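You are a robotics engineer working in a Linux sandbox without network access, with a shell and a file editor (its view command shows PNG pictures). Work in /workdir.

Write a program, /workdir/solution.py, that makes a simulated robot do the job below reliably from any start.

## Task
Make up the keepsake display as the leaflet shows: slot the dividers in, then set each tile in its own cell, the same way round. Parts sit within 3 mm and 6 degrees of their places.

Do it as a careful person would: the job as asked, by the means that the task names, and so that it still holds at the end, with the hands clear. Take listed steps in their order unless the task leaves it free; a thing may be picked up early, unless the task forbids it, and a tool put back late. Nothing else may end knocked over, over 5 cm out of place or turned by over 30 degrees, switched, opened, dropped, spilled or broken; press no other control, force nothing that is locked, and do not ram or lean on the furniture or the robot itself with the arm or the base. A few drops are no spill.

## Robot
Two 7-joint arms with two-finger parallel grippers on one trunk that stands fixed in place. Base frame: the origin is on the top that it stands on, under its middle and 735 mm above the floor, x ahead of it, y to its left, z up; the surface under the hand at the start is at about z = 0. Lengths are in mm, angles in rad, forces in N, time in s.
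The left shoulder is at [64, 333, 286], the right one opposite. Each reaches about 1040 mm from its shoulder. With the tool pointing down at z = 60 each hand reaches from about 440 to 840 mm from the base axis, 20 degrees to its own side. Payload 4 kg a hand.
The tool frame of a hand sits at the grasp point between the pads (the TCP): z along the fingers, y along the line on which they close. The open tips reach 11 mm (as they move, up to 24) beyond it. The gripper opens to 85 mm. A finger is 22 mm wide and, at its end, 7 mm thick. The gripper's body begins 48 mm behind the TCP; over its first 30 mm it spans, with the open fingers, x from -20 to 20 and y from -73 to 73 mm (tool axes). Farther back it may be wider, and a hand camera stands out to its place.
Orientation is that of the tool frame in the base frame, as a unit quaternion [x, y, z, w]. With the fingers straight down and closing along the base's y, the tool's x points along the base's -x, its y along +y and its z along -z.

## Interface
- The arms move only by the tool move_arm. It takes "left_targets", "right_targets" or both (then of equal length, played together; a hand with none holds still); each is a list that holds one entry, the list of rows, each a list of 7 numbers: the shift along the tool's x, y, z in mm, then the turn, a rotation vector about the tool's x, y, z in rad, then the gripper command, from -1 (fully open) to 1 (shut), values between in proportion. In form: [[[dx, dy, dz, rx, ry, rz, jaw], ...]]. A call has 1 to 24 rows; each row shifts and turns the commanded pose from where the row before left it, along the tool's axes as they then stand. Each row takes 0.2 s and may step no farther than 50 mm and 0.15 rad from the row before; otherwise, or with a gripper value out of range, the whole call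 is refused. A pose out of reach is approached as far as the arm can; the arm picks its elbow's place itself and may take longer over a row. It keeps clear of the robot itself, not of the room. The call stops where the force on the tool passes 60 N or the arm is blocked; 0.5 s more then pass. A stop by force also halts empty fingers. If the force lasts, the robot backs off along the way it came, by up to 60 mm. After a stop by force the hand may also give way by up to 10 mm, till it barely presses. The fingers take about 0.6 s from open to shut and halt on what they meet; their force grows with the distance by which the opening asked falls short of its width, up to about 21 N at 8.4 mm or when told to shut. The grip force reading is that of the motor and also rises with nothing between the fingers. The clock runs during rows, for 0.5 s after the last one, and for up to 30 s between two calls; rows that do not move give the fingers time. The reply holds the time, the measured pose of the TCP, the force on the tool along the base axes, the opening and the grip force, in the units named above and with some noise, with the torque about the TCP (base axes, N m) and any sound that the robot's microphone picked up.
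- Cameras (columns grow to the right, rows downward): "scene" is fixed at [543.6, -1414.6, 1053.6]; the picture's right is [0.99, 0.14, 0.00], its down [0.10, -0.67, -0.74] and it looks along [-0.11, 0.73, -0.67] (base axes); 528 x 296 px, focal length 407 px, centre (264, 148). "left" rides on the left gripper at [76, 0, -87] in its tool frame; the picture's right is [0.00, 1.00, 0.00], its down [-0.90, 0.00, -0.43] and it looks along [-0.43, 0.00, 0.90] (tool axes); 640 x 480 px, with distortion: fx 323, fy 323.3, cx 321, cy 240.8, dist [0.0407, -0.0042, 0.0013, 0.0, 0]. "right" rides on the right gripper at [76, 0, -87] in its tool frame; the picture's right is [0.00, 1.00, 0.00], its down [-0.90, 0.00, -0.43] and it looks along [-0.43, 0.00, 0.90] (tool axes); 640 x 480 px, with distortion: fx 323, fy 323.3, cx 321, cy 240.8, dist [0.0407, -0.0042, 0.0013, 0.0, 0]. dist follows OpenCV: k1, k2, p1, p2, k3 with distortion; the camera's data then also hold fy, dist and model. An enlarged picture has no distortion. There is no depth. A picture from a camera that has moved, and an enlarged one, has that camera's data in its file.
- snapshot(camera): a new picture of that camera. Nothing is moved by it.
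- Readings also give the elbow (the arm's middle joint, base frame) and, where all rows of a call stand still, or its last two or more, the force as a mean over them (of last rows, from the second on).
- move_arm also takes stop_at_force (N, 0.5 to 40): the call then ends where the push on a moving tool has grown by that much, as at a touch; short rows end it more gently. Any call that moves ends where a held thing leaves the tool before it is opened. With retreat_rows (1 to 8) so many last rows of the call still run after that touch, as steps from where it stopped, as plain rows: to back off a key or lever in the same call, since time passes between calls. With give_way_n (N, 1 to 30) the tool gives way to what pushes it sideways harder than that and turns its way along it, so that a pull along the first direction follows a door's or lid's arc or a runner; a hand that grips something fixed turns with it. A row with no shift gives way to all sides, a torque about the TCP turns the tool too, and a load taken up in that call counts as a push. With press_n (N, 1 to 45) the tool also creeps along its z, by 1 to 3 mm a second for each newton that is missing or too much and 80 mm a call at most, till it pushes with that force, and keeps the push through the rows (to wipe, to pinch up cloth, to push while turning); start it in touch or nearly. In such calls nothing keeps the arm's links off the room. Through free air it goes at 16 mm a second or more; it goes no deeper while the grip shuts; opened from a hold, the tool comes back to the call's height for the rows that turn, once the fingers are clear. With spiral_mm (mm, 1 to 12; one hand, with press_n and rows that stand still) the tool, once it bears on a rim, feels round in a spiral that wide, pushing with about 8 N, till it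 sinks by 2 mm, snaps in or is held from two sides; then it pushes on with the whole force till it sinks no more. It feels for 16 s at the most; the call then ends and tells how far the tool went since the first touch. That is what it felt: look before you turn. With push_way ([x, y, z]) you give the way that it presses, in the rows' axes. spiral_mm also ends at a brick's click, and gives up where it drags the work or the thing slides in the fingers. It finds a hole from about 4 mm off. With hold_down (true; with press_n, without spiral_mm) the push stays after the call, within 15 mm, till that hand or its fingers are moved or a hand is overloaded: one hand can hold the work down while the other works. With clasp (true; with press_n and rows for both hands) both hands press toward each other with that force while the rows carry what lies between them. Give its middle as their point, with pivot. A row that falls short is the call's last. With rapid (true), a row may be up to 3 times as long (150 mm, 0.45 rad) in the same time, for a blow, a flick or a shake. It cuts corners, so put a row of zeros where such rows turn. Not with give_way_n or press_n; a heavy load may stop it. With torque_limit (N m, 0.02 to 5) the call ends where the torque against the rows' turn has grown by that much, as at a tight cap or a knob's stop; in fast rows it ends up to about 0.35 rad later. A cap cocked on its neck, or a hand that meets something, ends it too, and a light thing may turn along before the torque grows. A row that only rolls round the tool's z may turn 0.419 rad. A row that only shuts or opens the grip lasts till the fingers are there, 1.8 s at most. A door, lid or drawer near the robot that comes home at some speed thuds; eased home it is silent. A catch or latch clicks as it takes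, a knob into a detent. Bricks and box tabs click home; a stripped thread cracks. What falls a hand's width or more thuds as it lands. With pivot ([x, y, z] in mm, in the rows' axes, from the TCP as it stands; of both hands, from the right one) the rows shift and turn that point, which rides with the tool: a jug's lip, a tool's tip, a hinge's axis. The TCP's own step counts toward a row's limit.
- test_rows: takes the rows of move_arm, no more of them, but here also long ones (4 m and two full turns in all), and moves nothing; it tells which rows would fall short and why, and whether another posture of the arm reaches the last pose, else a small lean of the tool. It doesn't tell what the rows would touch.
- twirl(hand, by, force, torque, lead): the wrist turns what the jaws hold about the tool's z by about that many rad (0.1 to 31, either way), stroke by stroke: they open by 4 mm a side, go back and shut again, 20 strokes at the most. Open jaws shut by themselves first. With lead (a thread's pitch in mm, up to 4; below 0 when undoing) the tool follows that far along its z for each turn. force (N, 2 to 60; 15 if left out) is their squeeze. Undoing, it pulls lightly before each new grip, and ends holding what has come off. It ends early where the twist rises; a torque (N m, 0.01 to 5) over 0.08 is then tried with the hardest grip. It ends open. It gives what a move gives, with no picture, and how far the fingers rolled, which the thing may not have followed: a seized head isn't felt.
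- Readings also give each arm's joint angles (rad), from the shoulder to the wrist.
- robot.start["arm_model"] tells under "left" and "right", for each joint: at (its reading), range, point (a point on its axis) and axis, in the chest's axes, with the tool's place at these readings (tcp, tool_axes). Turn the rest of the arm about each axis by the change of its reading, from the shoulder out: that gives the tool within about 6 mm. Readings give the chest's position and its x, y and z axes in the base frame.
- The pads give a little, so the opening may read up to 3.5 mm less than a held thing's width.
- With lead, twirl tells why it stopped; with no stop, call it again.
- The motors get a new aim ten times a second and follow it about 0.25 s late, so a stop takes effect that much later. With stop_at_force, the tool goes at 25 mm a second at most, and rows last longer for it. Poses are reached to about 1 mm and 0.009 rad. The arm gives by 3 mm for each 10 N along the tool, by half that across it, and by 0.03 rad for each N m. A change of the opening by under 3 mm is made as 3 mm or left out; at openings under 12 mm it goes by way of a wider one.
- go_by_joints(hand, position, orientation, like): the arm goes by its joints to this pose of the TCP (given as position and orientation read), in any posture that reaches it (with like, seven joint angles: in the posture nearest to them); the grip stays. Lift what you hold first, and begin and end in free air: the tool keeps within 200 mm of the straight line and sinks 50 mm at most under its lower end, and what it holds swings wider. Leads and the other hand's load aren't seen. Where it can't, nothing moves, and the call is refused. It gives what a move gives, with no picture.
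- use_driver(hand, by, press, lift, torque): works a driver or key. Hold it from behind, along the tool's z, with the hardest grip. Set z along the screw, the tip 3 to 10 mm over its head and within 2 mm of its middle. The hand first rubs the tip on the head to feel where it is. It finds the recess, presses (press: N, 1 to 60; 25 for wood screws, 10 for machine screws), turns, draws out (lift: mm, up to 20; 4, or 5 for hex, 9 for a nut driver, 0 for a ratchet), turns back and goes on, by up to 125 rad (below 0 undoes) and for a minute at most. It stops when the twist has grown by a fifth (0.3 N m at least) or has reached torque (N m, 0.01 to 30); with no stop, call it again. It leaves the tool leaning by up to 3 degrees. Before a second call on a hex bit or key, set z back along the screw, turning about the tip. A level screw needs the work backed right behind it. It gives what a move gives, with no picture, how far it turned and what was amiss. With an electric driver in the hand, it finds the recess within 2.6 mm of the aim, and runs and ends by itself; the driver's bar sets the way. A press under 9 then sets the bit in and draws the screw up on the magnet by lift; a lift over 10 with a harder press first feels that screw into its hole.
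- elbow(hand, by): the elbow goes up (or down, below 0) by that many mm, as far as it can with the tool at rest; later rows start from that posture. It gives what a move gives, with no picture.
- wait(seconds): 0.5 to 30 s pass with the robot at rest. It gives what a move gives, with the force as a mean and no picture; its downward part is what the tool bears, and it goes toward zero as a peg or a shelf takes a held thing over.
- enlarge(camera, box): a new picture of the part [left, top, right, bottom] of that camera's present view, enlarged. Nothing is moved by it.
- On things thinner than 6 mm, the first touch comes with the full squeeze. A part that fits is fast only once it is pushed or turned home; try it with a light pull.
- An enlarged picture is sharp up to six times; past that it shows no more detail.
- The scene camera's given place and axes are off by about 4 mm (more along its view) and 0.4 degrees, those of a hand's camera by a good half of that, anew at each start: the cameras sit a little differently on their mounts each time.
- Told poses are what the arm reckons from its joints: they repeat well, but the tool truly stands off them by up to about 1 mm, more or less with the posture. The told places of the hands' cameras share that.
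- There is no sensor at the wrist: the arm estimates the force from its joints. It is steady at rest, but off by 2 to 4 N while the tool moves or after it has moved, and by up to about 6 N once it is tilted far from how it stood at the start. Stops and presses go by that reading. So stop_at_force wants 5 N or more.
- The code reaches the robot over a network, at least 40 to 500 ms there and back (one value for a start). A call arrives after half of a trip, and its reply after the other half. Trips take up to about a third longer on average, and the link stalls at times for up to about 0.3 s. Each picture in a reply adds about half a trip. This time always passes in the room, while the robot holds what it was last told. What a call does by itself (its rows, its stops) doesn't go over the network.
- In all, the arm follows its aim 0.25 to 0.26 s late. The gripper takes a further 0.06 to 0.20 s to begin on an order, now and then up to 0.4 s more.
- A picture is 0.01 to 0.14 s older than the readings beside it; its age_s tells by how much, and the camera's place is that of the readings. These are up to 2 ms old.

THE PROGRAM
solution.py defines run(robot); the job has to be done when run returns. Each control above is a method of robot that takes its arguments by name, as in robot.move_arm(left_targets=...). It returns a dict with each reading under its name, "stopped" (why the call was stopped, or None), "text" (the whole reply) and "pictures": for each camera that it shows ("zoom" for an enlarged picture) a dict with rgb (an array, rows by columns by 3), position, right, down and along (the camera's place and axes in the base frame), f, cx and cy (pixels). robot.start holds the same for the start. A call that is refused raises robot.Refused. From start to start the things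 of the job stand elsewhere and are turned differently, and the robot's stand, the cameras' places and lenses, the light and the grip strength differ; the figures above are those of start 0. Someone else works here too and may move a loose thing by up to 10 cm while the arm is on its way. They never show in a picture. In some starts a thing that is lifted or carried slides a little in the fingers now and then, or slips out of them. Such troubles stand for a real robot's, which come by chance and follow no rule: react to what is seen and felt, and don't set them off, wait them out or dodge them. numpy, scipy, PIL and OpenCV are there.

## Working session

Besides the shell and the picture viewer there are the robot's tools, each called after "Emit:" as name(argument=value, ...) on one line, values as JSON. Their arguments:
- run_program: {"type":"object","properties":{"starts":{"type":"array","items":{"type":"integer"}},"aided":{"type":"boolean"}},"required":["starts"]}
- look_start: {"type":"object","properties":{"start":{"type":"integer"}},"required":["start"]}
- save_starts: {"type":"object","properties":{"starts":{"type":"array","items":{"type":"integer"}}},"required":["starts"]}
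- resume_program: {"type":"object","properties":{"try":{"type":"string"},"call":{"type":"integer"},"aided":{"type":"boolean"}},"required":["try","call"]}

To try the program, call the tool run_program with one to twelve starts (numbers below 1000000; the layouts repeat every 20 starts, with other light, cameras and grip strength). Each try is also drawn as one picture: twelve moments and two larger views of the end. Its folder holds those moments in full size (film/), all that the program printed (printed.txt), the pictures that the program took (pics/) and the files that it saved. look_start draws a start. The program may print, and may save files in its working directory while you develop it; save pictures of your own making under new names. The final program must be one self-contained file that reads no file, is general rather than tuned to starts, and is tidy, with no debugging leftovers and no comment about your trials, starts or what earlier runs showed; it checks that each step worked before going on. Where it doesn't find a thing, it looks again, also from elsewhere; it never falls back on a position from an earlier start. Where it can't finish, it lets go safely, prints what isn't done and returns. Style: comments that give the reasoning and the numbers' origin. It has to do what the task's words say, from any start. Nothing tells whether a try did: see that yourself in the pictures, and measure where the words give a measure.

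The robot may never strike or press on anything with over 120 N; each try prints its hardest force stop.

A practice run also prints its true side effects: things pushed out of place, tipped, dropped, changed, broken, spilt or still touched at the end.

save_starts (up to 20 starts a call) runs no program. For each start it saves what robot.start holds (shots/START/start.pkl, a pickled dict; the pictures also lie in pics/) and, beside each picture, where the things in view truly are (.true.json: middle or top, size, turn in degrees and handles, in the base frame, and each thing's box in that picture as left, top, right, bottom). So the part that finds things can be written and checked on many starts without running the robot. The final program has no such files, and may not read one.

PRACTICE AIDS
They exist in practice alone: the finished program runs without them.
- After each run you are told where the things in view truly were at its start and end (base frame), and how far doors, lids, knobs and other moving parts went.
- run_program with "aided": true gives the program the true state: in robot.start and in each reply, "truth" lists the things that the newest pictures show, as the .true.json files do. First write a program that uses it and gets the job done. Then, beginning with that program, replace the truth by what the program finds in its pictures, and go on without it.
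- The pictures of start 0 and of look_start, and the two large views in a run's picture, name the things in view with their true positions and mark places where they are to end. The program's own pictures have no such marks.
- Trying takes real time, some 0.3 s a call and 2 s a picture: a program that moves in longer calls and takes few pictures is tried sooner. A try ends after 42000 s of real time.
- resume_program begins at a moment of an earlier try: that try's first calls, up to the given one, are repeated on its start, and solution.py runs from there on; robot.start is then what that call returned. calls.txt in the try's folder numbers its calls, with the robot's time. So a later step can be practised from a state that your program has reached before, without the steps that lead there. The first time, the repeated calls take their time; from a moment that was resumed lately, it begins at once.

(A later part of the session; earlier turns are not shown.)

```bash
cd /workdir && cat src/d_vis.py
```

```text
# ---------------------------------------------------------------- pictures and shapes

GAMMA = 2.2


class View:
    """A picture and the pose of the camera that took it."""

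    def __init__(self, picture, mount=np.eye(4), balance=None):
        self.image = picture['rgb'].astype(np.float32)
        self.light = 255 * (self.image / 255) ** np.float32(GAMMA)
        self.balance = balance_of(self.light, balance)
        self.told = told_camera(picture)
        self.pose = self.told @ mount
        self.focal = np.array([picture['f'], picture.get('fy', picture['f'])])
        self.centre = np.array([picture['cx'], picture['cy']])
        self.lens = np.array(picture.get('dist', np.zeros(5)), float)
        self.blockers = []          # solids, in the base frame, that hide what lies behind them

    @property
    def eye(self):
        return self.pose[:3, 3]

    def project(self, points):
        local = (points - self.eye) @ self.pose[:3, :3]
        xy = np.clip(local[..., :2] / np.maximum(local[..., 2:], 1e-3), -2, 2)
        if self.lens.any():
            k1, k2, p1, p2, k3 = self.lens
            x, y = xy[..., 0], xy[..., 1]
            r2 = x * x + y * y
            grow = 1 + r2 * (k1 + r2 * (k2 + r2 * k3))
            xy = np.stack([x * grow + 2 * p1 * x * y + p2 * (r2 + 2 * x * x),
                           y * grow + 2 * p2 * x * y + p1 * (r2 + 2 * y * y)], -1)
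        return xy * self.focal + self.centre

    def shows(self, points, border=3):
        pixels = self.project(points)
        seen = ((pixels > border) & (pixels < np.array(self.image.shape[1::-1]) - 1 - border)).all(-1)
        for solid in self.blockers:
            seen &= ~solid.hides(points, self.eye)
        return seen

    def colours(self, points, linear=False):
        """The picture's colour at each point of a (rows, columns, 3) array of points."""
        pixels = self.project(points).astype(np.float32)
        return cv2.remap(self.light if linear else self.image, pixels, None, cv2.INTER_LINEAR, borderMode=cv2.BORDER_REPLICATE)

    def area_of(self, points):
        """Which pixels the convex body with these corners covers."""
        outline = cv2.convexHull(self.project(points).astype(np.int32))
        return cv2.fillConvexPoly(np.zeros(self.image.shape[:2], np.uint8), outline, 1) > 0

    def pixel_size(self, point):
        """Width in mm of a pixel at this point."""
        return abs((point - self.eye) @ self.pose[:3, 2]) / self.focal[0]


class Solid:
    """A convex body: the points x with normals @ x <= offsets."""

    def __init__(self, normals, offsets):
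        self.normals, self.offsets = np.array(normals, float), np.array(offsets, float)

    @classmethod
    def prism(cls, outline, bottom, top):
        ways = np.arange(16) * np.pi / 8
        sides = np.c_[np.cos(ways), np.sin(ways), 0 * ways]
        return cls([*sides, UP, -UP], [*(np.asarray(outline) @ sides[:, :2].T).max(0), top, -bottom])

    @classmethod
    def box(cls, low, high):
        return cls([*np.eye(3), *-np.eye(3)], [*high, *-np.array(low, float)])

    def placed(self, T, grow=0.0):
        normals = self.normals @ T[:3, :3].T
        return Solid(normals, self.offsets + normals @ T[:3, 3] + grow)

    def holds(self, points):
        return (points @ self.normals.T <= self.offsets).all(-1)

    def hides(self, points, eye):
        """Whether the line from each point to the eye passes through the body."""
        room = self.offsets - points @ self.normals.T
        rate = (eye - points) @ self.normals.T
        reached = room / np.where(np.abs(rate) < 1e-9, 1e-9, rate)
        enters = np.where(rate < 0, reached, 0).max(-1)
        leaves = np.where(rate >= 0, reached, 1).min(-1)
        return np.maximum(enters, 0) < np.minimum(leaves, 1)


class Shape:
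    """What a camera can see of a thing: points along its edges and painted lines, and its bodies."""

    def __init__(self, spacing):
        self.spacing = spacing
        self.points, self.ways, self.faces = np.zeros((0, 3)), np.zeros((0, 3)), np.zeros((0, 2, 3))
        self.painted, self.tags = np.zeros(0, bool), np.zeros(0, int)
        self.bodies = []        # (solid, tags of the edges that it can hide)

    def edge(self, a, b, face, other_face, tag, painted=False, count=None):
        a, b = np.array(a, float), np.array(b, float)
        count = count or max(1, round(np.linalg.norm(b - a) / self.spacing))
        part = (np.arange(count)[:, None] + 0.5) / count
        self.points = np.vstack([self.points, a + part * (b - a)])
        self.ways = np.vstack([self.ways, np.tile(unit(b - a), (count, 1))])
        self.faces = np.vstack([self.faces, np.tile([face, other_face], (count, 1, 1))])
        self.painted = np.r_[self.painted, [painted] * count]
        self.tags = np.r_[self.tags, [tag] * count]

    def loop(self, outline, z, tag, face=UP, walled=False, painted=False):
        """The edges of a level outline that runs anticlockwise. If walled, they also show from the side."""
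        corners = np.c_[outline, np.full(len(outline), z)]
        for a, b in zip(corners, np.roll(corners, -1, 0)):
            self.edge(a, b, face, unit(np.cross(b - a, UP)) if walled else face, tag, painted)

    def facing(self, T, eye):
        """Which points the thing itself lets an eye see."""
        eye = apply(inv(T), eye)
        seen = (np.einsum('nkj,nj->nk', self.faces, unit(eye - self.points)).max(1) > 0.12)
        for solid, tags in self.bodies:
            seen &= ~(np.isin(self.tags, tags) & solid.hides(self.points, eye))
        return seen

    def visible(self, T, view):
        return self.facing(T, view.eye) & view.shows(apply(T, self.points))


def rectangle(width, depth):
    return np.array([(-1, -1), (1, -1), (1, 1), (-1, 1)]) * (width / 2, depth / 2)


def circle(radius, corners=24):
    angles = np.arange(corners) * 2 * np.pi / corners
    return radius / np.cos(np.pi / corners) * np.c_[np.cos(angles), np.sin(angles)]


# ---------------------------------------------------------------- fitting a shape to pictures

class Marks:
    """For each visible point of a shape: how far across its edge the picture shows likely edges (mm)."""

    KEPT = 4

    def __init__(self, shape, T, view, reach):
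        self.index = np.flatnonzero(shape.visible(T, view))
        points = apply(T, shape.points[self.index])
        ways = shape.ways[self.index] @ T[:3, :3].T
        self.across = unit(np.cross(ways, points - view.eye))
        self.by_thing = np.c_[self.across, np.cross(points - T[:3, 3], self.across)]
        self.by_camera = -np.c_[self.across, np.cross(points - view.eye, self.across)]
        self.offsets = self.strengths = np.zeros((len(points), self.KEPT))
        if not len(points):
            return
        pixel = view.pixel_size(points.mean(0))
        pitch = max(0.7 * pixel, reach / 40)
        steps = pitch * np.arange(-int(reach / pitch) - 6, int(reach / pitch) + 7)
        lines = points[:, None] + steps[:, None] * self.across[:, None]
        along = np.linspace(-0.4, 0.4, 5) * shape.spacing
        profile = sum(view.colours(lines + s * ways[:, None], True) for s in along) / len(along)
        # Contrast is judged against the brightness nearby, so that dim pictures and shade count alike.
        level = np.sqrt(cv2.blur(profile.mean(2), (9, 1)) + 10)
        smooth = cv2.GaussianBlur(profile, (7, 1), 1.2)
        width = max(2, round(0.7 / pitch))
        plain = cv2.morphologyEx(smooth, cv2.MORPH_OPEN, np.ones((1, 2 * width + 1), np.uint8))   # less thin pale lines
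        response = np.linalg.norm(np.roll(plain, -1, 1) - np.roll(plain, 1, 1), axis=2)
        painted = shape.painted[self.index]
        if painted.any():
            pale = smooth[painted].min(2)
            response[painted] = 1.5 * (pale - (np.roll(pale, width, 1) + np.roll(pale, -width, 1)) / 2)
        response /= level
        before, after = np.roll(response, 1, 1), np.roll(response, -1, 1)
        peaks = np.where((response > before) & (response >= after) & (np.abs(steps) <= reach), response, 0)
        best = np.argsort(-peaks, 1)[:, :self.KEPT]
        take = lambda values: np.take_along_axis(values, best, 1)
        bend = np.minimum(take(before + after - 2 * response), -1e-6)
        self.offsets = steps[best] + pitch * np.clip(0.5 * take(before - after) / bend, -0.5, 0.5)
        height = np.maximum(take(peaks), 0)
        self.strengths = height ** 2 / (height ** 2 + np.maximum(0.5, 0.25 * height[:, :1]) ** 2)

    def match(self, moved, width):
        """For each point, shifted across by `moved`: the miss to its best mark and that mark's weight."""
        miss = self.offsets - moved[:, None]
        weight = self.strengths * np.exp(-0.5 * (miss / width) ** 2)
        best = weight.argmax(1)[:, None]
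        return np.take_along_axis(miss, best, 1)[:, 0], np.take_along_axis(weight, best, 1)[:, 0]


def nudged(T, change):
    """T shifted by change[:3] and turned about its own origin by change[3:], both in the base's axes."""
    return pose(T[:3, 3] + change[:3], cv2.Rodrigues(np.asarray(change[3:], float))[0] @ T[:3, :3])


def polish(shape, T, views, spread, widths=(0.8, 0.5, 0.3)):
    """Least-squares fit to the nearest edges. `spread` says how far each of the six freedoms may go.

    Returns the pose and the share of the visible edges that the pictures bear out.
    """
    total, support = np.zeros(6), 0.0
    for width in widths:
        marks = [Marks(shape, T, view, 3 * width + 0.5) for view in views]
        change = np.zeros(6)
        for _ in range(4):
            A = np.diag(1.0 / np.square(spread))
            b = -A @ (total + change)
            weights = []
            for m, view in zip(marks, views):
                own = max(width, 0.6 * view.pixel_size(T[:3, 3]))
                miss, weight = m.match(m.by_thing @ change, own)
                weights.append(weight)
                A += (m.by_thing.T * weight) @ m.by_thing / own ** 2
                b += (m.by_thing.T * weight) @ miss / own ** 2
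            change += np.linalg.solve(A, b)
        T, total = nudged(T, change), total + change
        weights = np.concatenate(weights)
        support = weights.sum() / (len(weights) + 5)
    return T, support


RANDOM = np.random.default_rng(0)
DRAWS = RANDOM.standard_normal((6, 300, 6))


def search(shape, T, views, spread, reach):
    """The pose near T whose edges agree best with the pictures, by ever narrower random draws."""
    marks = [Marks(shape, T, view, reach) for view in views]
    lever = np.vstack([m.by_thing for m in marks]).astype(np.float32)
    if len(lever) < 8:
        return T, 0.0
    offsets = np.vstack([m.offsets for m in marks]).astype(np.float32)
    strengths = np.vstack([m.strengths for m in marks]).astype(np.float32)
    least = max(0.5, views[0].pixel_size(T[:3, 3]))
    mean, root = np.zeros(6), np.diag(spread)
    for draws, width in zip(DRAWS, np.geomspace(max(reach / 4, least), least, len(DRAWS))):
        changes = np.vstack([mean, mean + draws @ root.T])
        miss = (offsets - (changes.astype(np.float32) @ lever.T)[:, :, None]) / np.float32(width)
        score = (strengths / (1 + miss * miss)).max(2).mean(1) - 0.004 * ((changes / spread) ** 2).sum(1)
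        best = changes[np.argsort(-score)[:25]]
        mean = best[:10].mean(0)
        root = np.linalg.cholesky(1.5 * np.cov(best.T) + np.diag(np.square(spread)) * 0.004)
    return nudged(T, mean), score.max()


def fit(shape, T, views, spread, reach):
    T, _ = search(shape, T, views, spread, reach)
    return polish(shape, T, views, spread)


def freedom(shift, rise, tilt, turn):
    return np.array([shift, shift, rise, tilt, tilt, turn], float)


def fit_from_afar(shape, T, view):
    """The pose of a level thing, from a guess that may be further off than its edges lie apart."""
    best = (T, 0.0)
    for shift in sorted(itertools.product(range(-10, 11, 5), range(-10, 11, 5), (-6, 0, 6)), key=np.linalg.norm):
        if best[1] < 0.8:
            best = max(best, fit(shape, shifted(T, shift), [view], freedom(3, 3, 0.001, 0.03), 7), key=lambda f: f[1])
    return best[0]


def fit_with_mount(shape, T, views):
    """Fit a level thing at T's height and the camera's true seat on the hand to views from several sides."""
    # A camera that sits off shows the thing off by as much the other way: that gives a first guess at both.
    seen = [fit_from_afar(shape, T, view) for view in views]
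    x, y, *seat = np.linalg.lstsq(np.vstack([np.c_[X_AXIS, Y_AXIS, -view.told[:3, :3]] for view in views]),
                                  np.ravel([S[:3, 3] - T[2, 3] * UP for S in seen]), rcond=None)[0]
    T, mount = flat(x, y, T[2, 3], yaw_of(seen[0])), pose(seat)
    # The cameras sit off by a few mm and 0.25 degrees; the arm adds about 0.3 mm to each view.
    size = 12 + 3 * len(views)
    prior = np.r_[freedom(8, 0.3, 0.002, 0.05), [3] * 3, [0.005] * 3, [0.3] * (size - 12)] ** -2.0
    total = np.zeros(size)
    for width in (2.0, 1.2, 0.8, 0.5, 0.3):
        found = []
        for i, view in enumerate(views):
            view.pose = shifted(view.told @ mount, total[12 + 3 * i:15 + 3 * i])
            m = Marks(shape, T, view, 3 * width + 0.5)
            J = np.zeros((len(m.index), size))
            J[:, :6] = m.by_thing
            J[:, 6:12] = m.by_camera @ np.kron(np.eye(2), view.pose[:3, :3])
            J[:, 12 + 3 * i:15 + 3 * i] = m.by_camera[:, :3]
            found.append((m, J))
        change = np.zeros(size)
        for _ in range(5):
            A, b, shares = np.diag(prior), -prior * (total + change), []
            for m, J in found:
                miss, weight = m.match(J @ change, width)
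                A += (J.T * weight) @ J / width ** 2
                b += (J.T * weight) @ miss / width ** 2
                shares.append(weight.sum() / (len(weight) + 5))
            change += np.linalg.solve(A, b)
        T, mount, total = nudged(T, change[:6]), mount @ pose(change[6:9], change[9:12]), total + change
    return T, mount, min(shares)
```

```bash
cd /workdir && cat src/e_kit.py
```

```text
# ---------------------------------------------------------------- the kit
# All sizes are those of the parts themselves, taken off close pictures of them (mm).

FRAME_HALF, INSIDE_HALF = np.array([102.0, 87.0]), np.array([93.0, 78.0])
FRAME_HEIGHT, FRAME_DEPTH = 29.0, 24.0
BOARD_HALF, MAT_HEIGHT = np.array([420.0, 160.0]), 9.0      # the green board, which holds the frame in its middle
SLOT_X, SLOT_Y = 39.0, 30.0     # the slots' distances from the middle; the dividers' notches match them
PLATE = 10.0                    # thickness of a tile's plate
TALLEST = 50.0                  # no loose part stands higher over the table
RIM_CORNERS = np.c_[rectangle(*2 * FRAME_HALF), np.zeros(4)]
RIM, FOOT, LINE, TOP, STEM = range(5)   # tags of edges


def spans(half, gaps, clear):
    """The stretches of -half..half that keep `clear` away from each of the gaps."""
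    ends = [-half, *[g + s * clear for g in sorted(gaps) for s in (-1, 1)], half]
    return list(zip(ends[::2], ends[1::2]))


class Cue:
    """A level patch of a thing (an outline, less a hole) that has one of these colours."""

    def __init__(self, colours, height, *rings):
        self.colours, self.height, self.patches = colours, height, [(1.0, rings)]

    def unlike(self, *rings, weight=1.0):
        """A patch beside it that hasn't. With a weight over 2, the edge of a large area of that colour scores nothing."""
        self.patches.append((-weight, rings))
        return self

    def mask(self, yaw, pitch):
        """Weights on a grid, centred on the thing, that measure how well the cue is met."""
        half = int(max(np.linalg.norm(rings[0], axis=1).max() for _, rings in self.patches) / pitch) + 1
        turn, total = flat(0, 0, 0, yaw)[:2, :2].T / pitch, 0
        for sign, rings in self.patches:
            mask = np.zeros((2 * half + 1, 2 * half + 1), np.float32)
            cv2.fillPoly(mask, [np.round((ring @ turn + half) * 16).astype(np.int32) for ring in rings], 1.0, shift=4)
            total += sign * mask / mask.sum()
        return total


def frame_shape(dividers=()):
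    """Origin in the middle of the rim's top, x along the long side, the name plate towards -y."""
    shape = Shape(4.0)
    for divider in dividers:
        for a, b in spans(divider.length / 2 - 6, (-divider.notch, divider.notch), 5):
            for y in (-divider.THICK / 2, divider.THICK / 2):
                shape.edge(*apply(divider.seat, [(a, y, 0), (b, y, 0)]), UP, UP, RIM)
    for side in (-1, 1):
        for out, along, slot, i in ((X_AXIS, Y_AXIS, SLOT_Y, 0), (Y_AXIS, X_AXIS, SLOT_X, 1)):
            stretches = spans(INSIDE_HALF[1 - i] - 2, (-slot, slot), 5)
            if i == 1 and side < 0:
                stretches = [stretches[0], stretches[2]]    # the name plate lies between these
            for a, b in stretches:
                # The pale rim looks 0.2 mm broader than it is beside the dark inner wall.
                for distance in (FRAME_HALF[i] - 0.1, INSIDE_HALF[i] - 0.2):
                    shape.edge(side * distance * out + a * along, side * distance * out + b * along, UP, UP, RIM)
    return shape


BOARD_CUES = [Cue('mat', 0, rectangle(*2 * BOARD_HALF))]
FRAME_CUES = [Cue('brown pine black', -12, rectangle(*2 * FRAME_HALF)),
              Cue('mat', -FRAME_HEIGHT, rectangle(*2 * FRAME_HALF + 70), rectangle(*2 * FRAME_HALF + 16)),
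              Cue('yellow', 0, rectangle(30, 6) + (0, 4 - FRAME_HALF[1]))]      # the brass name plate

# The leaflet leans back on its stand; its origin is the middle of its foot, y pointing behind it.
# It is known by the blank margin along its foot, the two corners there, and its paper higher up.
LEAFLET_HALF, LEAFLET_HEIGHT, LEAFLET_LEAN, LEAFLET_DEPTH = 210.0, 265.0, 0.53, 185.0
LEAFLET_CORNERS = [(x, z * LEAFLET_LEAN, z) for x in (-LEAFLET_HALF, LEAFLET_HALF) for z in (0, LEAFLET_HEIGHT)]
LEAFLET_CUES = [Cue('white grey', 0, rectangle(2 * LEAFLET_HALF, 14) + (0, 9))
                .unlike(rectangle(2 * LEAFLET_HALF, 14) + (0, -9)),
                *[Cue('white grey', 8, rectangle(30, 12) + (side * (LEAFLET_HALF - 15), 12))
                  .unlike(rectangle(30, 12) + (side * (LEAFLET_HALF + 22), 12)) for side in (-1, 1)],
                Cue('white grey', 120, rectangle(2 * LEAFLET_HALF, 20) + (0, 120 * LEAFLET_LEAN))]


def leaflet_solids():
    """The leaflet with some room round it, and all that lies behind its stand, which backs on a wall."""
    face = unit((0, -1, LEAFLET_LEAN))
    return [Solid([face, X_AXIS, -X_AXIS, UP], [3, LEAFLET_HALF + 20, LEAFLET_HALF + 20, LEAFLET_HEIGHT + 3]),
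            Solid([-Y_AXIS], [-LEAFLET_DEPTH])]


def frame_walls():
    return [Solid.box((*low, -FRAME_HEIGHT), (*high, 0)).placed(flat(0, 0, 0, yaw)) for yaw in (0, np.pi)
            for low, high in (((INSIDE_HALF[0], -FRAME_HALF[1]), FRAME_HALF),
                              ((-FRAME_HALF[0], INSIDE_HALF[1]), FRAME_HALF))]


def frame_brackets():
    """The low blocks on the board that hold the frame's corners."""
    return [Solid.box((-16, -16, 0), (16, 16, 6)).placed(pose((*corner, -FRAME_HEIGHT)))
            for corner in rectangle(*2 * FRAME_HALF - 16)]


class Part:
    """What is known of a loose part's state."""

    turns, head = (0.0, np.pi), None    # unless it has a head, it may go in either way round

    def __init__(self, name):
        self.name, self.pose, self.seated = name, None, False
        self.missed = []                # places where a close look didn't show it
        self.looked_from = []           # the headings of those looks, so that the next comes from elsewhere
        self.failed = []                # tool poses with which it could not be taken
        self.fallen = False             # it may lie any way up


class Divider(Part):
    """Origin in the middle of the top edge, x along it. It is the same from either end."""

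    THICK, HEIGHT = 4.0, 24.0

    def __init__(self, name, length, notch, notched_on_top, seat):
        super().__init__(name)
        self.seat, self.length, self.notch = seat, length, notch
        self.depth = self.HEIGHT                                    # from the origin down to the underside
        self.grips = [(np.pi / 2, self.THICK, 0.0)]
        self.tip_height = -14.0                                     # the pads cover 14 of the 24 mm
        half, t, h = length / 2, self.THICK / 2, self.HEIGHT
        self.solids = [Solid.box((-half, -t, -h), (half, t, 0))]
        self.boxes, self.colours = [((-half, -t, -h), (half, t, 0))], ('pine brown', 'pine')
        self.lookalikes = [np.eye(4), pose((0, 0, -h), (np.pi, 0, 0))]
        # It comes standing in two pairs of blocks.
        self.holders = [Solid.box((x - 6, -8.5, -h), (x + 6, 8.5, -12)) for x in (18 - half, half - 18)]
        self.corners = np.array([(x, y, z) for x in (-half, half) for y in (-t, t) for z in (-h, 0)])
        self.cues = [Cue('thin pine white', 0, rectangle(length, 4)).unlike(rectangle(length, 50), rectangle(length, 30)),
                     *[Cue('thin pine white', 0, rectangle(16, 4) + (side * (half - 8), 0))
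                       .unlike(rectangle(12, 4) + (side * (half + 8), 0)) for side in (-1, 1)]]
        shape = self.shape = Shape(3.0)
        notches = (-notch, notch)
        mouth, floor = (0, -12.2) if notched_on_top else (-h, -11.8)
        self.notch_spots = np.array([(x, 0, z) for x in notches for z in np.linspace(mouth, floor, 7)[1:-2]])
        for side in (-1, 1):
            y, face = side * t, side * Y_AXIS
            for a, b in spans(half - 1, notches if notched_on_top else (), 4.5):
                shape.edge((a, y, 0), (b, y, 0), UP, face, RIM)
            for a, b in spans(half - 1, () if notched_on_top else notches, 4.5):
                shape.edge((a, y, -h), (b, y, -h), -UP, face, FOOT)
            for end in (-1, 1):
                shape.edge((end * half, y, -1), (end * half, y, 1 - h), face, end * X_AXIS, STEM, count=10)
            for x in notches:
                for wall in (-2.25, 2.25):
                    shape.edge((x + wall, y, mouth + np.sign(floor - mouth) * 4), (x + wall, y, floor),
                               face, face, STEM, count=3)
        for end in (-1, 1):
            # The ends are short, yet they alone fix the divider's place along itself: so, several points.
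            shape.edge((end * half, -0.6, 0), (end * half, 0.6, 0), UP, end * X_AXIS, TOP, count=5)
            for x in notches if notched_on_top else ():
                shape.edge((x + end * 3.7, -0.6, 0), (x + end * 3.7, 0.6, 0), UP, UP, TOP, count=2)


class Tile(Part):
    """Origin in the middle of the plate's top, y towards the head of its keepsake."""

    depth = PLATE

    def __init__(self, name, size, outline, height, grips):
        super().__init__(name)
        self.size, self.outline, self.height = np.array(size, float), np.array(outline, float), height
        self.grips = grips      # heading of the jaws' line, the keepsake's width along it, and its middle
        self.tip_height = height - 16.0
        plate = rectangle(*size)
        self.solids = [Solid.box((*plate[0], -PLATE), (*plate[2], 0)), Solid.prism(outline, 0, height)]
        self.boxes = [((*plate[0], -PLATE), (*plate[2], 0)),
                      ((*0.85 * self.outline.min(0), 0), (*0.85 * self.outline.max(0), height))]
        self.lookalikes = [side @ flat(0, 0, 0, quarter * np.pi / 2) for quarter in range(4)
                           for side in (np.eye(4), pose((0, 0, -PLATE), (np.pi, 0, 0)))]
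        self.corners = np.vstack([np.c_[plate, [z] * 4] for z in (-PLATE, 0)]
                                 + [np.c_[outline, [height] * len(outline)]])
        self.shape = Shape(2.5)
        self.shape.loop(plate, 0, RIM, walled=True)
        self.shape.loop(plate, -PLATE, FOOT, -UP, walled=True)
        self.shape.bodies.append((self.solids[1].placed(np.eye(4), 0.7), [RIM, FOOT, LINE]))

    def coloured(self, plate, top):
        self.colours = plate, top + ' brown pine'       # most keepsakes have bare wooden sides
        self.cues = [Cue(plate, 0, rectangle(*self.size), self.outline), Cue(top, self.height, 0.85 * self.outline)]
        # A pale plate doesn't stand out from the table; then the keepsake has to.
        if 'pine' in plate:
            self.cues[1].unlike(2.1 * self.outline, 1.45 * self.outline, weight=4)
        else:
            self.cues[0].unlike(rectangle(*self.size + 24), rectangle(*self.size + 6))
        return self

    def lined(self):
        """It has a white line painted round its plate."""
        self.shape.loop(rectangle(*self.size * 0.9 + (-0.2, 0.15)), 0, LINE, painted=True)
        return self

    def topped(self, *outlines):
        """These edges show on top of its keepsake."""
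        for outline in outlines:
            self.shape.loop(np.array(outline, float), self.height, TOP)
        return self

    def headed(self, colour, spots, height=None):
        """It has a right way round: these spots have this colour, and those opposite them haven't."""
        self.head, self.turns = (colour, np.c_[spots, [height or self.height] * len(spots)]), (0.0,)
        return self


def all_round(width):
    return [(heading, width, 0.0) for heading in np.arange(8) * np.pi / 8]


def rays(angles, lengths):
    return np.c_[np.cos(angles), np.sin(angles)] * np.reshape(lengths, (-1, 1))


def make_kit():
    """The dividers and tiles in the leaflet's order, each with its seat in the frame's axes."""
    dividers = [Divider('long divider', 192, SLOT_X, True, flat(0, y, 0, 0)) for y in (SLOT_Y, -SLOT_Y)]
    dividers += [Divider('short divider', 162, SLOT_Y, False, flat(x, 0, 0, np.pi / 2)) for x in (-SLOT_X, SLOT_X)]

    points = np.pi / 2 + np.arange(10) * np.pi / 5
    star = rays(points, [15.0, 8.4] * 5)
    house = [(-11, -14), (11, -14), (11, 3), (0, 15), (-11, 3)]
    lobe = [(11.5, -1.3), (13.3, 1.7), (13.7, 4.3), (13.2, 7), (11.5, 9.6), (9, 11.2), (6.2, 11.6), (3.5, 11)]
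    heart = [(0, -13), *lobe, (0, 8.5), *[(-x, y) for x, y in lobe[::-1]]]
    petals = rays(np.add.outer(np.arange(7) * 2 * np.pi / 7, (0.74, 0.84, 0.94)).ravel(), 12.8)
    across, along = 0.0, np.pi / 2
    # The rows of the leaflet's plan "from above", from the back of the frame to its name plate.
    rows = [
        [Tile('cotton reel', (50, 44), circle(12), 28, all_round(24))
         .coloured('yellow', 'pine').lined().topped(circle(12)),
         Tile('house', (72, 44), house, 24, [(across, 22, 0), (along, 29, 0.5)])
         .coloured('green', 'white pine red').lined().topped(house).headed('red', [(0, -8), (0, -10), (0, -12)]),
         Tile('thimble', (50, 44), circle(9.5), 26, all_round(19))
         .coloured('purple', 'grey white black').lined()],
        # A star is held by one point against the two opposite ones, a heart by its point against its lobes.
        [Tile('star', (50, 54), star, 24, [(a, 27.1, 1.4) for a in points[::2]])
         .coloured('blue sky', 'yellow').lined().topped(star).headed('yellow', 0.75 * star[::2]),
         Tile('photo', (72, 54), rectangle(46, 34), 24, [(along, 34, 0), (across, 46, 0)])
         .coloured('white pine', 'sky blue').topped(rectangle(42, 30), rectangle(45.5, 33.6))
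         .headed('sky', [(x, y) for x in range(-18, 19, 6) for y in (11, 13)]),
         Tile('heart', (50, 54), heart, 24, [(along, 24.6, -0.7), (across, 27.4, 0)])
         .coloured('white', 'red').topped(heart).headed('red', [(-9.5, 7), (-7, 9), (7, 9), (9.5, 7)])],
        [Tile('rose', (50, 44), circle(14), 23, all_round(24))
         .coloured('pink', 'grey white').lined().headed('grey', petals, 19),
         Tile('toy block', (72, 44), rectangle(24, 24), 24, [(across, 24, 0), (along, 24, 0)])
         .coloured('red', 'pine white blue sky').lined().topped(rectangle(18, 18), circle(4.8, 12)),
         Tile('cork', (50, 44), circle(12), 29, all_round(24))
         .coloured('teal', 'brown pine').lined()]]
    # Each cell is 2 mm larger than its tile, and the dividers between them are 4 mm thick.
    for row, y in zip(rows, (55, 0, -55)):
        for tile, x in zip(row, (-67, 0, 67)):
            tile.seat = flat(x, y, PLATE - FRAME_DEPTH, 0)
    return dividers, [tile for row in rows for tile in row]


def tip_reach(opening):
    """How far the finger tips stand beyond the TCP. They swing on links of 57 mm: 11 mm open, 24 mm shut."""
    return 23.6 - 57.0 + np.sqrt(57.0 ** 2 - (opening / 2 - 6.5) ** 2)


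def finger_solids(opening):
    """Pads, the links behind them and the palm, in the tool's frame (outlines as the other hand's camera sees them)."""
    inner, tip = opening / 2, tip_reach(opening)
    knuckle = (63 + 0.15 * inner, -68 - 0.56 * inner)
    links = [([(inner, tip), (inner + 7.5, tip), (inner + 15, tip - 30), (inner, tip - 38)], 11),
             ([(inner + 3, tip - 36), (inner + 32, tip - 55), knuckle, (55, -100), (20, -100)], 14),
             ([(inner + 1, tip - 42), (inner + 15, tip - 42), (22, -90), (5, -90)], 20)]
    side_on = pose(turn=np.array([Y_AXIS, UP, X_AXIS]).T)
    return [Solid.box((-22, -40, -100), (22, 40, -70)), Solid.box((-45, -45, -300), (45, 45, -100)),
            *[Solid.prism(outline, -half, half).placed(flat(0, 0, 0, yaw) @ side_on)
              for outline, half in links for yaw in (0, np.pi)]]


MAST = Solid([unit((1, 0, 0.22)), Y_AXIS, -Y_AXIS], [50, 50, 50])    # the robot's own, leaning back from the origin
CAMERA_BODY = Solid.box((-19, -19, -36), (19, 19, 2))       # in the camera's own frame
```

```bash
cd /workdir && cat src/f_find.py src/g_plan.py
```

```text
# ---------------------------------------------------------------- finding things by their colours

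# Colours in linear light, a white plate being 1, and how much glare each surface throws (measured in pictures).
PALETTE = {'mat': (0.082, 0.205, 0.143, 0.01), 'pine': (0.80, 0.63, 0.39, 0.04), 'brown': (0.32, 0.18, 0.09, 0.03),
           'white': (0.95, 0.95, 0.92, 0.1), 'grey': (0.28, 0.27, 0.25, 0.05), 'black': (0.04, 0.04, 0.04, 0.02),
           'yellow': (0.86, 0.67, 0.08, 0.2), 'green': (0.11, 0.31, 0.08, 0.1), 'blue': (0.07, 0.18, 0.42, 0.12),
           'purple': (0.21, 0.11, 0.38, 0.12), 'pink': (0.68, 0.22, 0.31, 0.1), 'red': (0.55, 0.07, 0.07, 0.08),
           'teal': (0.08, 0.37, 0.33, 0.12), 'sky': (0.35, 0.62, 0.95, 0.2)}
BINS = 32


def colour_bin(light):
    """Where colours fall in a table that is even to the eye and reaches to twice a white plate's brightness."""
    steps = (BINS * np.clip(light / 2, 0, 0.999) ** (1 / GAMMA)).astype(int)
    return steps @ (BINS * BINS, BINS, 1)


def colour_table():
    """For each bin, the chance of each colour of the palette: counted from draws of shade, glare and cast."""
    random, count, counts = np.random.default_rng(0), 40000, []
    for name, (*colour, glare) in PALETTE.items():
        shade = random.lognormal(-0.05, 0.32, (count, 1))
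        shine = glare * random.exponential(1, (count, 1)) ** 2 / 2
        hits = np.bincount(colour_bin((shade * colour + shine) * random.lognormal(0, 0.06, (count, 3))), None, BINS ** 3)
        common = 4 if name in ('mat', 'pine') else 1
        counts.append(common / count * gaussian_filter(hits.reshape(BINS, BINS, BINS).astype(float), 0.6).ravel())
    return dict(zip(PALETTE, (counts / (np.sum(counts, 0) + 5e-5)).astype(np.float32)))


CHANCES = colour_table()


def balance_of(light, otherwise=None):
    """The gains that undo a picture's exposure and cast, judged by the green mat if enough of that is in it."""
    pixels = light[::2, ::2].reshape(-1, 3)
    red, green, blue = pixels.T
    mat = pixels[(green > 1.5 * red) & (green > 1.1 * blue) & (green < 2.3 * blue) & (green > 4)]
    if len(mat) > len(pixels) * (0.005 if otherwise is None else 0.1):
        return PALETTE['mat'][:3] / np.median(mat, 0)
    return np.full(3, 0.5 / np.median(green)) if otherwise is None else otherwise


class Chart:
    """What several pictures show of an area, laid out as seen from straight above."""

    def __init__(self, views, middle, half, pitch):
        self.views, self.middle, self.pitch, self.layers = views, middle, pitch, {}
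        x, y = np.meshgrid(*[np.arange(-extent, extent, pitch) for extent in half])
        self.places = apply(middle, np.dstack([x, y, 0 * x]))[..., :2]

    def layer(self, colours, z):
        """The chance that each place, at this height, has one of the colours."""
        z = round(z / 4) * 4
        if z not in self.layers:
            points = np.dstack([self.places, np.full(self.places.shape[:2], z)])
            # Steep views count most: in them, things hide less of each other and heights matter less.
            self.layers[z] = [(colour_bin(view.colours(points, True) * view.balance),
                               view.shows(points) * unit(view.eye - points)[..., 2] ** 4) for view in self.views]
        table = sum(CHANCES[colour] for colour in colours.split() if colour != 'thin')
        seen = sum(weight for _, weight in self.layers[z]) + 0.01
        chance = (sum(table[bins] * weight for bins, weight in self.layers[z]) / seen).astype(np.float32)
        if 'thin' in colours:       # only streaks narrower than 20 mm count, and they are broadened a little
            streaks = cv2.morphologyEx(chance, cv2.MORPH_TOPHAT, np.ones((round(20 / self.pitch),) * 2))
            chance = cv2.dilate(streaks, np.ones((3, 3)))
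        return chance

    def find(self, cues, z, yaws, apart=35.0, count=3):
        """The likeliest level poses, at height z, of a thing that meets all these cues: a list of (score, pose)."""
        layers = [self.layer(cue.colours, z + cue.height) for cue in cues]
        scores = [np.prod([np.maximum(cv2.filter2D(layer, -1, cue.mask(yaw, self.pitch)), 0)
                           for cue, layer in zip(cues, layers)], 0) for yaw in yaws]
        best, which, found = np.max(scores, 0) ** (1 / len(cues)), np.argmax(scores, 0), []
        for _ in range(count):
            at = np.unravel_index(best.argmax(), best.shape)
            found.append((float(best[at]), flat(*self.places[at], z, yaw_of(self.middle) + yaws[which[at]])))
            best[np.linalg.norm(self.places - self.places[at], axis=2) < apart] = -1
        return found


def turns(step, span=180):
    """Yaws in steps of so many degrees."""
    return np.radians(np.arange(0, span, step))


HALF_TURN = flat(0, 0, 0, np.pi)


def way_round(head, T, views):
    """Above 0 if a thing's head is where pose T has it, below 0 if it is opposite."""
    colour, spots = head
    hue = lambda light: unit(np.maximum(light, 1e-3) ** (1 / GAMMA))
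    here, opposite, votes = apply(T, spots), apply(T @ HALF_TURN, spots), [np.zeros(1)]
    for view in views:
        seen = hue(view.colours(np.stack([here, opposite]), True) * view.balance)
        miss = np.linalg.norm(seen - hue(np.array(PALETTE[colour][:3])), axis=2)
        votes.append((miss[1] - miss[0])[view.shows(here) & view.shows(opposite)])
    return np.concatenate(votes).mean()


def measure_tile(tile, view):
    """A tile's pose in one close view, from a rough place. Returns it with the share of edges borne out.

    It may lie on the table or the mat, or lean on the mat's edge or on anything that it has fallen on,
    and its plate is nearly square: so the fit starts from many poses that all look alike from the camera.
    """
    z = tile.pose[2, 3]
    _, rough = Chart([view], at_height(tile.pose, 0), (60, 60), 1.5).find(tile.cues, z, turns(5))[0]
    spread, best = freedom(2.5, 3, 0.08, 0.07), (0.0, tile.pose)
    # The colours can put it off by a few mm, and then the fit may catch on the wrong one of two parallel edges.
    for guess in (rough, *[rough @ pose((0, side, 0)) for side in (-6, 6)], tile.pose):
        for tilt, heights in ((0.0, (10, 19, 26, 48)), (0.22, (15, 26)), (0.45, (20, 34))):
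            seeds = [pose(view.eye + (guess[:3, 3] - view.eye) * (view.eye[2] - height) / (view.eye[2] - z),
                          tilt * np.array([np.cos(axis), np.sin(axis), 0])) @ flat(0, 0, 0, yaw_of(guess) + quarter)
                     for height in heights for axis in np.arange(8 if tilt else 1) * np.pi / 4
                     for quarter in (0, np.pi / 2)]
            found = sorted((search(tile.shape, seed, [view], spread, 7) for seed in seeds), key=lambda f: -f[1])
            for T, _ in found[:2]:
                for turn in (np.eye(4), HALF_TURN) if tile.head else (np.eye(4),):
                    fitted, support = fit(tile.shape, T @ turn, [view], spread / 2, 4)
                    best = max(best, (support, fitted), key=lambda f: f[0])
            if best[0] > 0.7:
                return best[::-1]
    return best[::-1]


# ---------------------------------------------------------------- finding a part that lies any way up

class Cover:
    """Scores poses of a part by the area that they cover in some pictures: plus if it has its colours, else minus."""

    def __init__(self, part, views, near, frame, others):
        self.views, self.maps = views, []
        low, high = np.array(part.boxes[0])
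        self.middle, self.half = (low + high) / 2, (high - low) / 2
        self.corners = part.corners - self.middle
        self.levers = np.sqrt(self.half @ self.half - self.half ** 2)       # its reach from each of its axes
        # Patches strewn evenly over its boxes: each has a place, and a normal as long as its area.
        patches = [self.strew(*np.array(box) - self.middle, 120 // (1 + 2 * i)) for i, box in enumerate(part.boxes)]
        self.points, self.normals = map(np.vstack, zip(*patches))
        self.box = np.concatenate([[i] * len(points) for i, (points, _) in enumerate(patches)])
        mat = apply(frame, [(x, y, -FRAME_HEIGHT) for x in np.linspace(-1, 1, 30) * BOARD_HALF[0]
                            for y in np.linspace(-1, 1, 12) * BOARD_HALF[1]])
        box = apply(frame, np.vstack([1.05 * RIM_CORNERS, 1.05 * RIM_CORNERS - FRAME_HEIGHT * UP]))
        for view in views:
            bins = colour_bin(view.light * view.balance)
            # The table's and the frame's colours count neither way, and no area much broader than the part counts.
            on_mat = view.area_of(mat)
            worth = {'pine': 0.3 + 0.7 * on_mat, 'brown': 0.3 + 0.7 * (on_mat & ~view.area_of(box))}
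            broad = np.ones((round((2.6 * np.sort(self.half)[1] + 15) / view.pixel_size(near)),) * 2)
            body, top = [sum(cv2.morphologyEx(CHANCES[name][bins], cv2.MORPH_TOPHAT, broad) * worth.get(name, 1)
                             for name in set(names.split())) for names in part.colours]
            # A plate and its keepsake may hide each other, and known things may hide both: that counts neither way.
            gain = 1.5 * np.dstack([np.maximum(body, top / 3), np.maximum(top, body / 3)]) - 0.5
            for corners in others:
                gain[view.area_of(corners)] = 0
            self.maps.append(gain.astype(np.float32))

    def strew(self, low, high, count):
        areas = np.prod(high - low) / (high - low)
        share, *shares = qmc.Halton(4, scramble=False).random(count).T
        face = np.searchsorted(np.cumsum([*areas, *areas]) / (2 * areas.sum()), share)
        normals = np.vstack([np.eye(3), -np.eye(3)])[face]
        shares = np.where(normals == 0, np.transpose(shares), normals > 0)
        return low + shares * (high - low), normals * 2 * areas.sum() / count

    def score(self, places, axes):
        points = (places[:, None] + self.points @ axes.transpose(0, 2, 1)).astype(np.float32)
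        # Faces that are turned down lie in deep shade, where colours tell little.
        lit, total = np.clip(0.6 + axes[:, 2] @ unit(self.normals).T, 0.15, 1), 0
        for view, gain in zip(self.views, self.maps):
            areas = lit * np.maximum(np.einsum('nj,njk->nk', unit(view.eye - places), axes) @ self.normals.T, 0)
            gains = cv2.remap(gain, view.project(points).astype(np.float32), None, cv2.INTER_LINEAR)
            total += (areas * np.where(self.box, gains[..., 1], gains[..., 0])).sum(1)
        # It can neither sink into the table nor hang over the tallest thing on it.
        lowest = (places[:, 2:] + axes[:, 2] @ self.corners.T).min(1)
        return total / len(self.views) - 100 * np.abs(lowest - np.clip(lowest, 0, TALLEST))

    def best(self, near, reach):
        """The best pose round this point: many random ones climb, and the worse drop out."""
        places = RANDOM.uniform((*near[:2] - reach, 5), (*near[:2] + reach, 60), (200, 150, 3))
        colour = sum(cv2.remap(cv2.blur(gain[..., 0], (int(14 / view.pixel_size(near)) + 1,) * 2),
                               view.project(places).astype(np.float32), None, cv2.INTER_LINEAR)
                     for view, gain in zip(self.views, self.maps))
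        places = np.repeat(places.reshape(-1, 3)[np.argsort(-colour.ravel())[:500]], 16, 0)
        # A long thing lies with its length about level.
        squat = self.half[0] < 2 * self.half[1]
        angles = RANDOM.uniform(-np.pi, np.pi, (len(places), 4)) * (1, 0.08, 1, squat)
        axes = (Rotation.from_euler('ZYX', angles[:, :3]) * Rotation.from_rotvec(angles[:, 3:] * UP)).as_matrix()
        scores = self.score(places, axes)
        for kept, step in zip(np.geomspace(200, 16, 14).astype(int), np.geomspace(6, 0.8, 14)):
            best, tries = np.argsort(-scores)[:kept], 2400 // kept
            jolts = step * RANDOM.standard_normal((2, kept * tries, 3))
            jolts[:, ::tries] = 0
            places = np.repeat(places[best], tries, 0) + jolts[0]
            axes = np.repeat(axes[best], tries, 0) @ Rotation.from_rotvec(jolts[1] / self.levers).as_matrix()
            scores = self.score(places, axes)
            best = scores.reshape(kept, tries).argmax(1) + tries * np.arange(kept)
            places, axes, scores = places[best], axes[best], scores[best]
        return pose(places[scores.argmax()], axes[scores.argmax()]) @ pose(-self.middle)


def measure_fallen(part, views, cover, guess):
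    """The best pose that the edges suggest near the guess or its lookalikes, and the share of edges borne out."""
    turn, best = 3 / np.abs(part.corners).max(), (-np.inf, guess, 0.0)
    covered = lambda T: cover.score(apply(T, cover.middle)[None], T[None, :3, :3])[0]
    most = max(covered(guess), 100)

    def fitted(T):
        T, support = fit(part.shape, T, views, freedom(2.5, 2.5, 0.12, turn), 7)
        # Upside down, a part shows so few edges that they are easily borne out; it has to earn that pose.
        return support + 0.3 * covered(T) / most - 0.2 * min(T[2, 2], 0) ** 4, T, support

    # The colours may leave its lean 20 degrees off, further than a fit reaches: so it starts from all round.
    for count in range(25):
        jolt = min(count, 5) / 5 * RANDOM.standard_normal((2, 3))
        start = guess @ pose(cover.middle + 3 * jolt[0], 8 * jolt[1] / cover.levers) @ pose(-cover.middle)
        seeds = [start @ other for other in part.lookalikes if apply(start @ other, part.corners)[:, 2].min() > -12]
        if seeds:
            best = max(best, fitted(max(map(fitted, seeds), key=first_item)[1]), key=first_item)
        if count >= 2 and best[2] > 0.65:
            break
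    return best[1:]


def way_up(divider, T, views):
    """Above 0 if a divider's notches are where pose T has them, below 0 if they are in its other edge."""
    votes = 0.0
    for view, (sign, side) in itertools.product(views, zip((1, -1), divider.lookalikes)):
        points = apply(T @ side, divider.notch_spots + np.multiply.outer((-7, 0, 7), X_AXIS)[:, None])
        left, notch, right = np.log(view.colours(points, True) + 1)
        contrast = np.minimum(np.linalg.norm(notch - left, axis=1), np.linalg.norm(notch - right, axis=1))
        votes += sign * contrast[view.shows(points).all(0)].sum()
    return votes


# ---------------------------------------------------------------- choosing poses

STAND_OFF = 45.0    # from this far back the hand takes a last look at a part


def hand_balls(T, opening):
    """Balls (centre, radius) that stand for the hand at this pose."""
    inner, tip = opening / 2, tip_reach(opening)
    finger = [(x, inner + 4, tip - z, 4) for x in (-7, 0, 7) for z in (4, 12)]
    finger += [(0, inner + 8, tip - 24, 8), (0, inner + 12, tip - 48, 15), (0, 48, -62, 24)]
    balls = [(x, side * y, z, r) for x, y, z, r in finger for side in (-1, 1)]
    balls += [(0, 0, -90, 45), (84, 0, -102, 34), (45, 0, -125, 30), (0, 0, -170, 48), (45, 0, -190, 42),
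              (0, 0, -250, 52), (0, 0, -315, 60)]
    balls = np.array(balls, float)
    return np.c_[apply(T, balls[:, :3]), balls[:, 3]]


def room_to(balls, solids):
    return min([((balls[:, :3] @ s.normals.T - s.offsets).max(1) - balls[:, 3]).min() for s in solids], default=np.inf)


def clearance(T, opening, solids):
    """The least room between the hand at T and these solids."""
    return room_to(hand_balls(T, opening), solids)


def room_between(balls, others):
    return (np.linalg.norm(balls[:, None, :3] - others[:, :3], axis=2) - balls[:, 3:] - others[:, 3]).min()


def crowding(room, wanted):
    """A cost for having less room than wanted; inf for a touch."""
    return np.inf if room < 0.5 else 2.0 * max(0.0, 1 - room / wanted) ** 2


class Grip:
    """A way to take a part. `touch` is the tool's frame, set where the pads touch, in the part's frame."""

    PAD_MIDDLE = 8.0        # the pads' patch of touch lies about this far behind the tips

    def __init__(self, cost, touch, width, roll=0.0, by_edges=False):
        self.cost, self.width, self.by_edges = cost, width, by_edges
        self.opening = min(width + (9 if by_edges else 16) + 30 * abs(roll), OPEN)
        self.tool = backed(touch, tip_reach(width) - self.PAD_MIDDLE)
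        # A part that is taken askew about the tool's x is set straight by the closing pads.
        self.askew = backed(touch @ pose(turn=(roll, 0, 0)), tip_reach(width) - self.PAD_MIDDLE)


def grips_of(part):
    """The grips from above, with which a part can go into the frame."""
    is_tile = isinstance(part, Tile)
    leans = np.radians([0, -5, 5, -10, 10, -15, 15] + [-20, 20, -26, 26] * is_tile)
    rolls = np.radians([0, -8, 8, -16, 16] if is_tile else [0, -15, 15, -30, 30])
    grips = []
    for rank, (heading, width, middle) in enumerate(part.grips):
        # Jaws square to the plate leave the fingers most room in the cell; of two grips, the first is the surer.
        odd = 0.15 * abs(np.sin(2 * heading)) + 0.2 * rank * (len(part.grips) == 2)
        place = (middle * np.cos(heading), middle * np.sin(heading), part.tip_height + Grip.PAD_MIDDLE)
        grips += [Grip(odd + (lean / 0.35) ** 2 + abs(roll) / 0.2, downward(*place, heading + side, lean), width, roll)
                  for side in (-np.pi / 2, np.pi / 2) for lean in leans for roll in rolls]
    return grips


def edge_grips_of(part):
    """The grips across the edges of a part that has fallen over. They serve only to turn it up."""
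    grips = []
    if isinstance(part, Tile):
        # The pads take the plate 12 mm from the edge that is towards the hand. The less they lean, the better.
        for quarter, lean in itertools.product(range(4), np.radians([*range(-140, -20, 10), *range(30, 150, 10)])):
            length, width = np.roll(part.size, quarter)
            touch = pose((np.sign(lean) * (12 - length / 2), 0, -PLATE / 2)) @ downward(0, 0, 0, 0, lean)
            grips.append(Grip(lean ** 2, flat(0, 0, 0, quarter * np.pi / 2) @ touch, width, by_edges=True))
    else:
        # The fingers come straight down till just over the lowest corner, and leave the middle to the other hand.
        heading = np.arctan2(part.pose[1, 0], part.pose[0, 0])
        for x, flip in itertools.product((-60, -40, 40, 60), (0, np.pi)):
            section = apply(part.pose, part.corners * (0, 1, 1) + (x, 0, 0))
            tips = max(section[:, 2].min(), MAT_HEIGHT) + 0.6
            touch = downward(*section.mean(0)[:2], tips + Grip.PAD_MIDDLE, heading + flip)
            grips.append(Grip(abs(x) / 100, inv(part.pose) @ touch, np.ptp(section @ touch[:3, 1]), by_edges=True))
    return grips


def best_grip(hand, part, grips, targets, solids, limit):
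    """The cheapest grip with which this hand takes the part and can bring it to one of the targets: (cost, grip)."""
    best = (limit, None)
    for grip in sorted(grips, key=lambda grip: grip.cost):
        pick = part.pose @ grip.askew
        repeats = sum(gap(pick, T)[0] < 6 and abs(pick[:3, 1] @ T[:3, 1]) > 0.97 for T in part.failed)
        cost = grip.cost + 2 * tilt_of(pick) ** 4 + repeats
        if cost < best[0]:
            cost += hand.chain.strain(pick)
        if cost < best[0]:
            room = min(clearance(pick, grip.opening, solids), clearance(backed(pick, STAND_OFF), OPEN, solids))
            cost += crowding(room, 6.0) + hand.chain.strain(shifted(pick, (0, 0, 60))) / 2
        for target in targets:
            if cost < best[0]:
                best = min(best, (cost + hand.chain.strain(target @ grip.tool), grip), key=first_item)
    return best


def tipped(held, share):
    """A held part's lean from upright: none at share 0, and at 1 so much that the fingers point straight down."""
    return pose(turn=share * turn_between(inv(held)[:3, 2], -UP))
```

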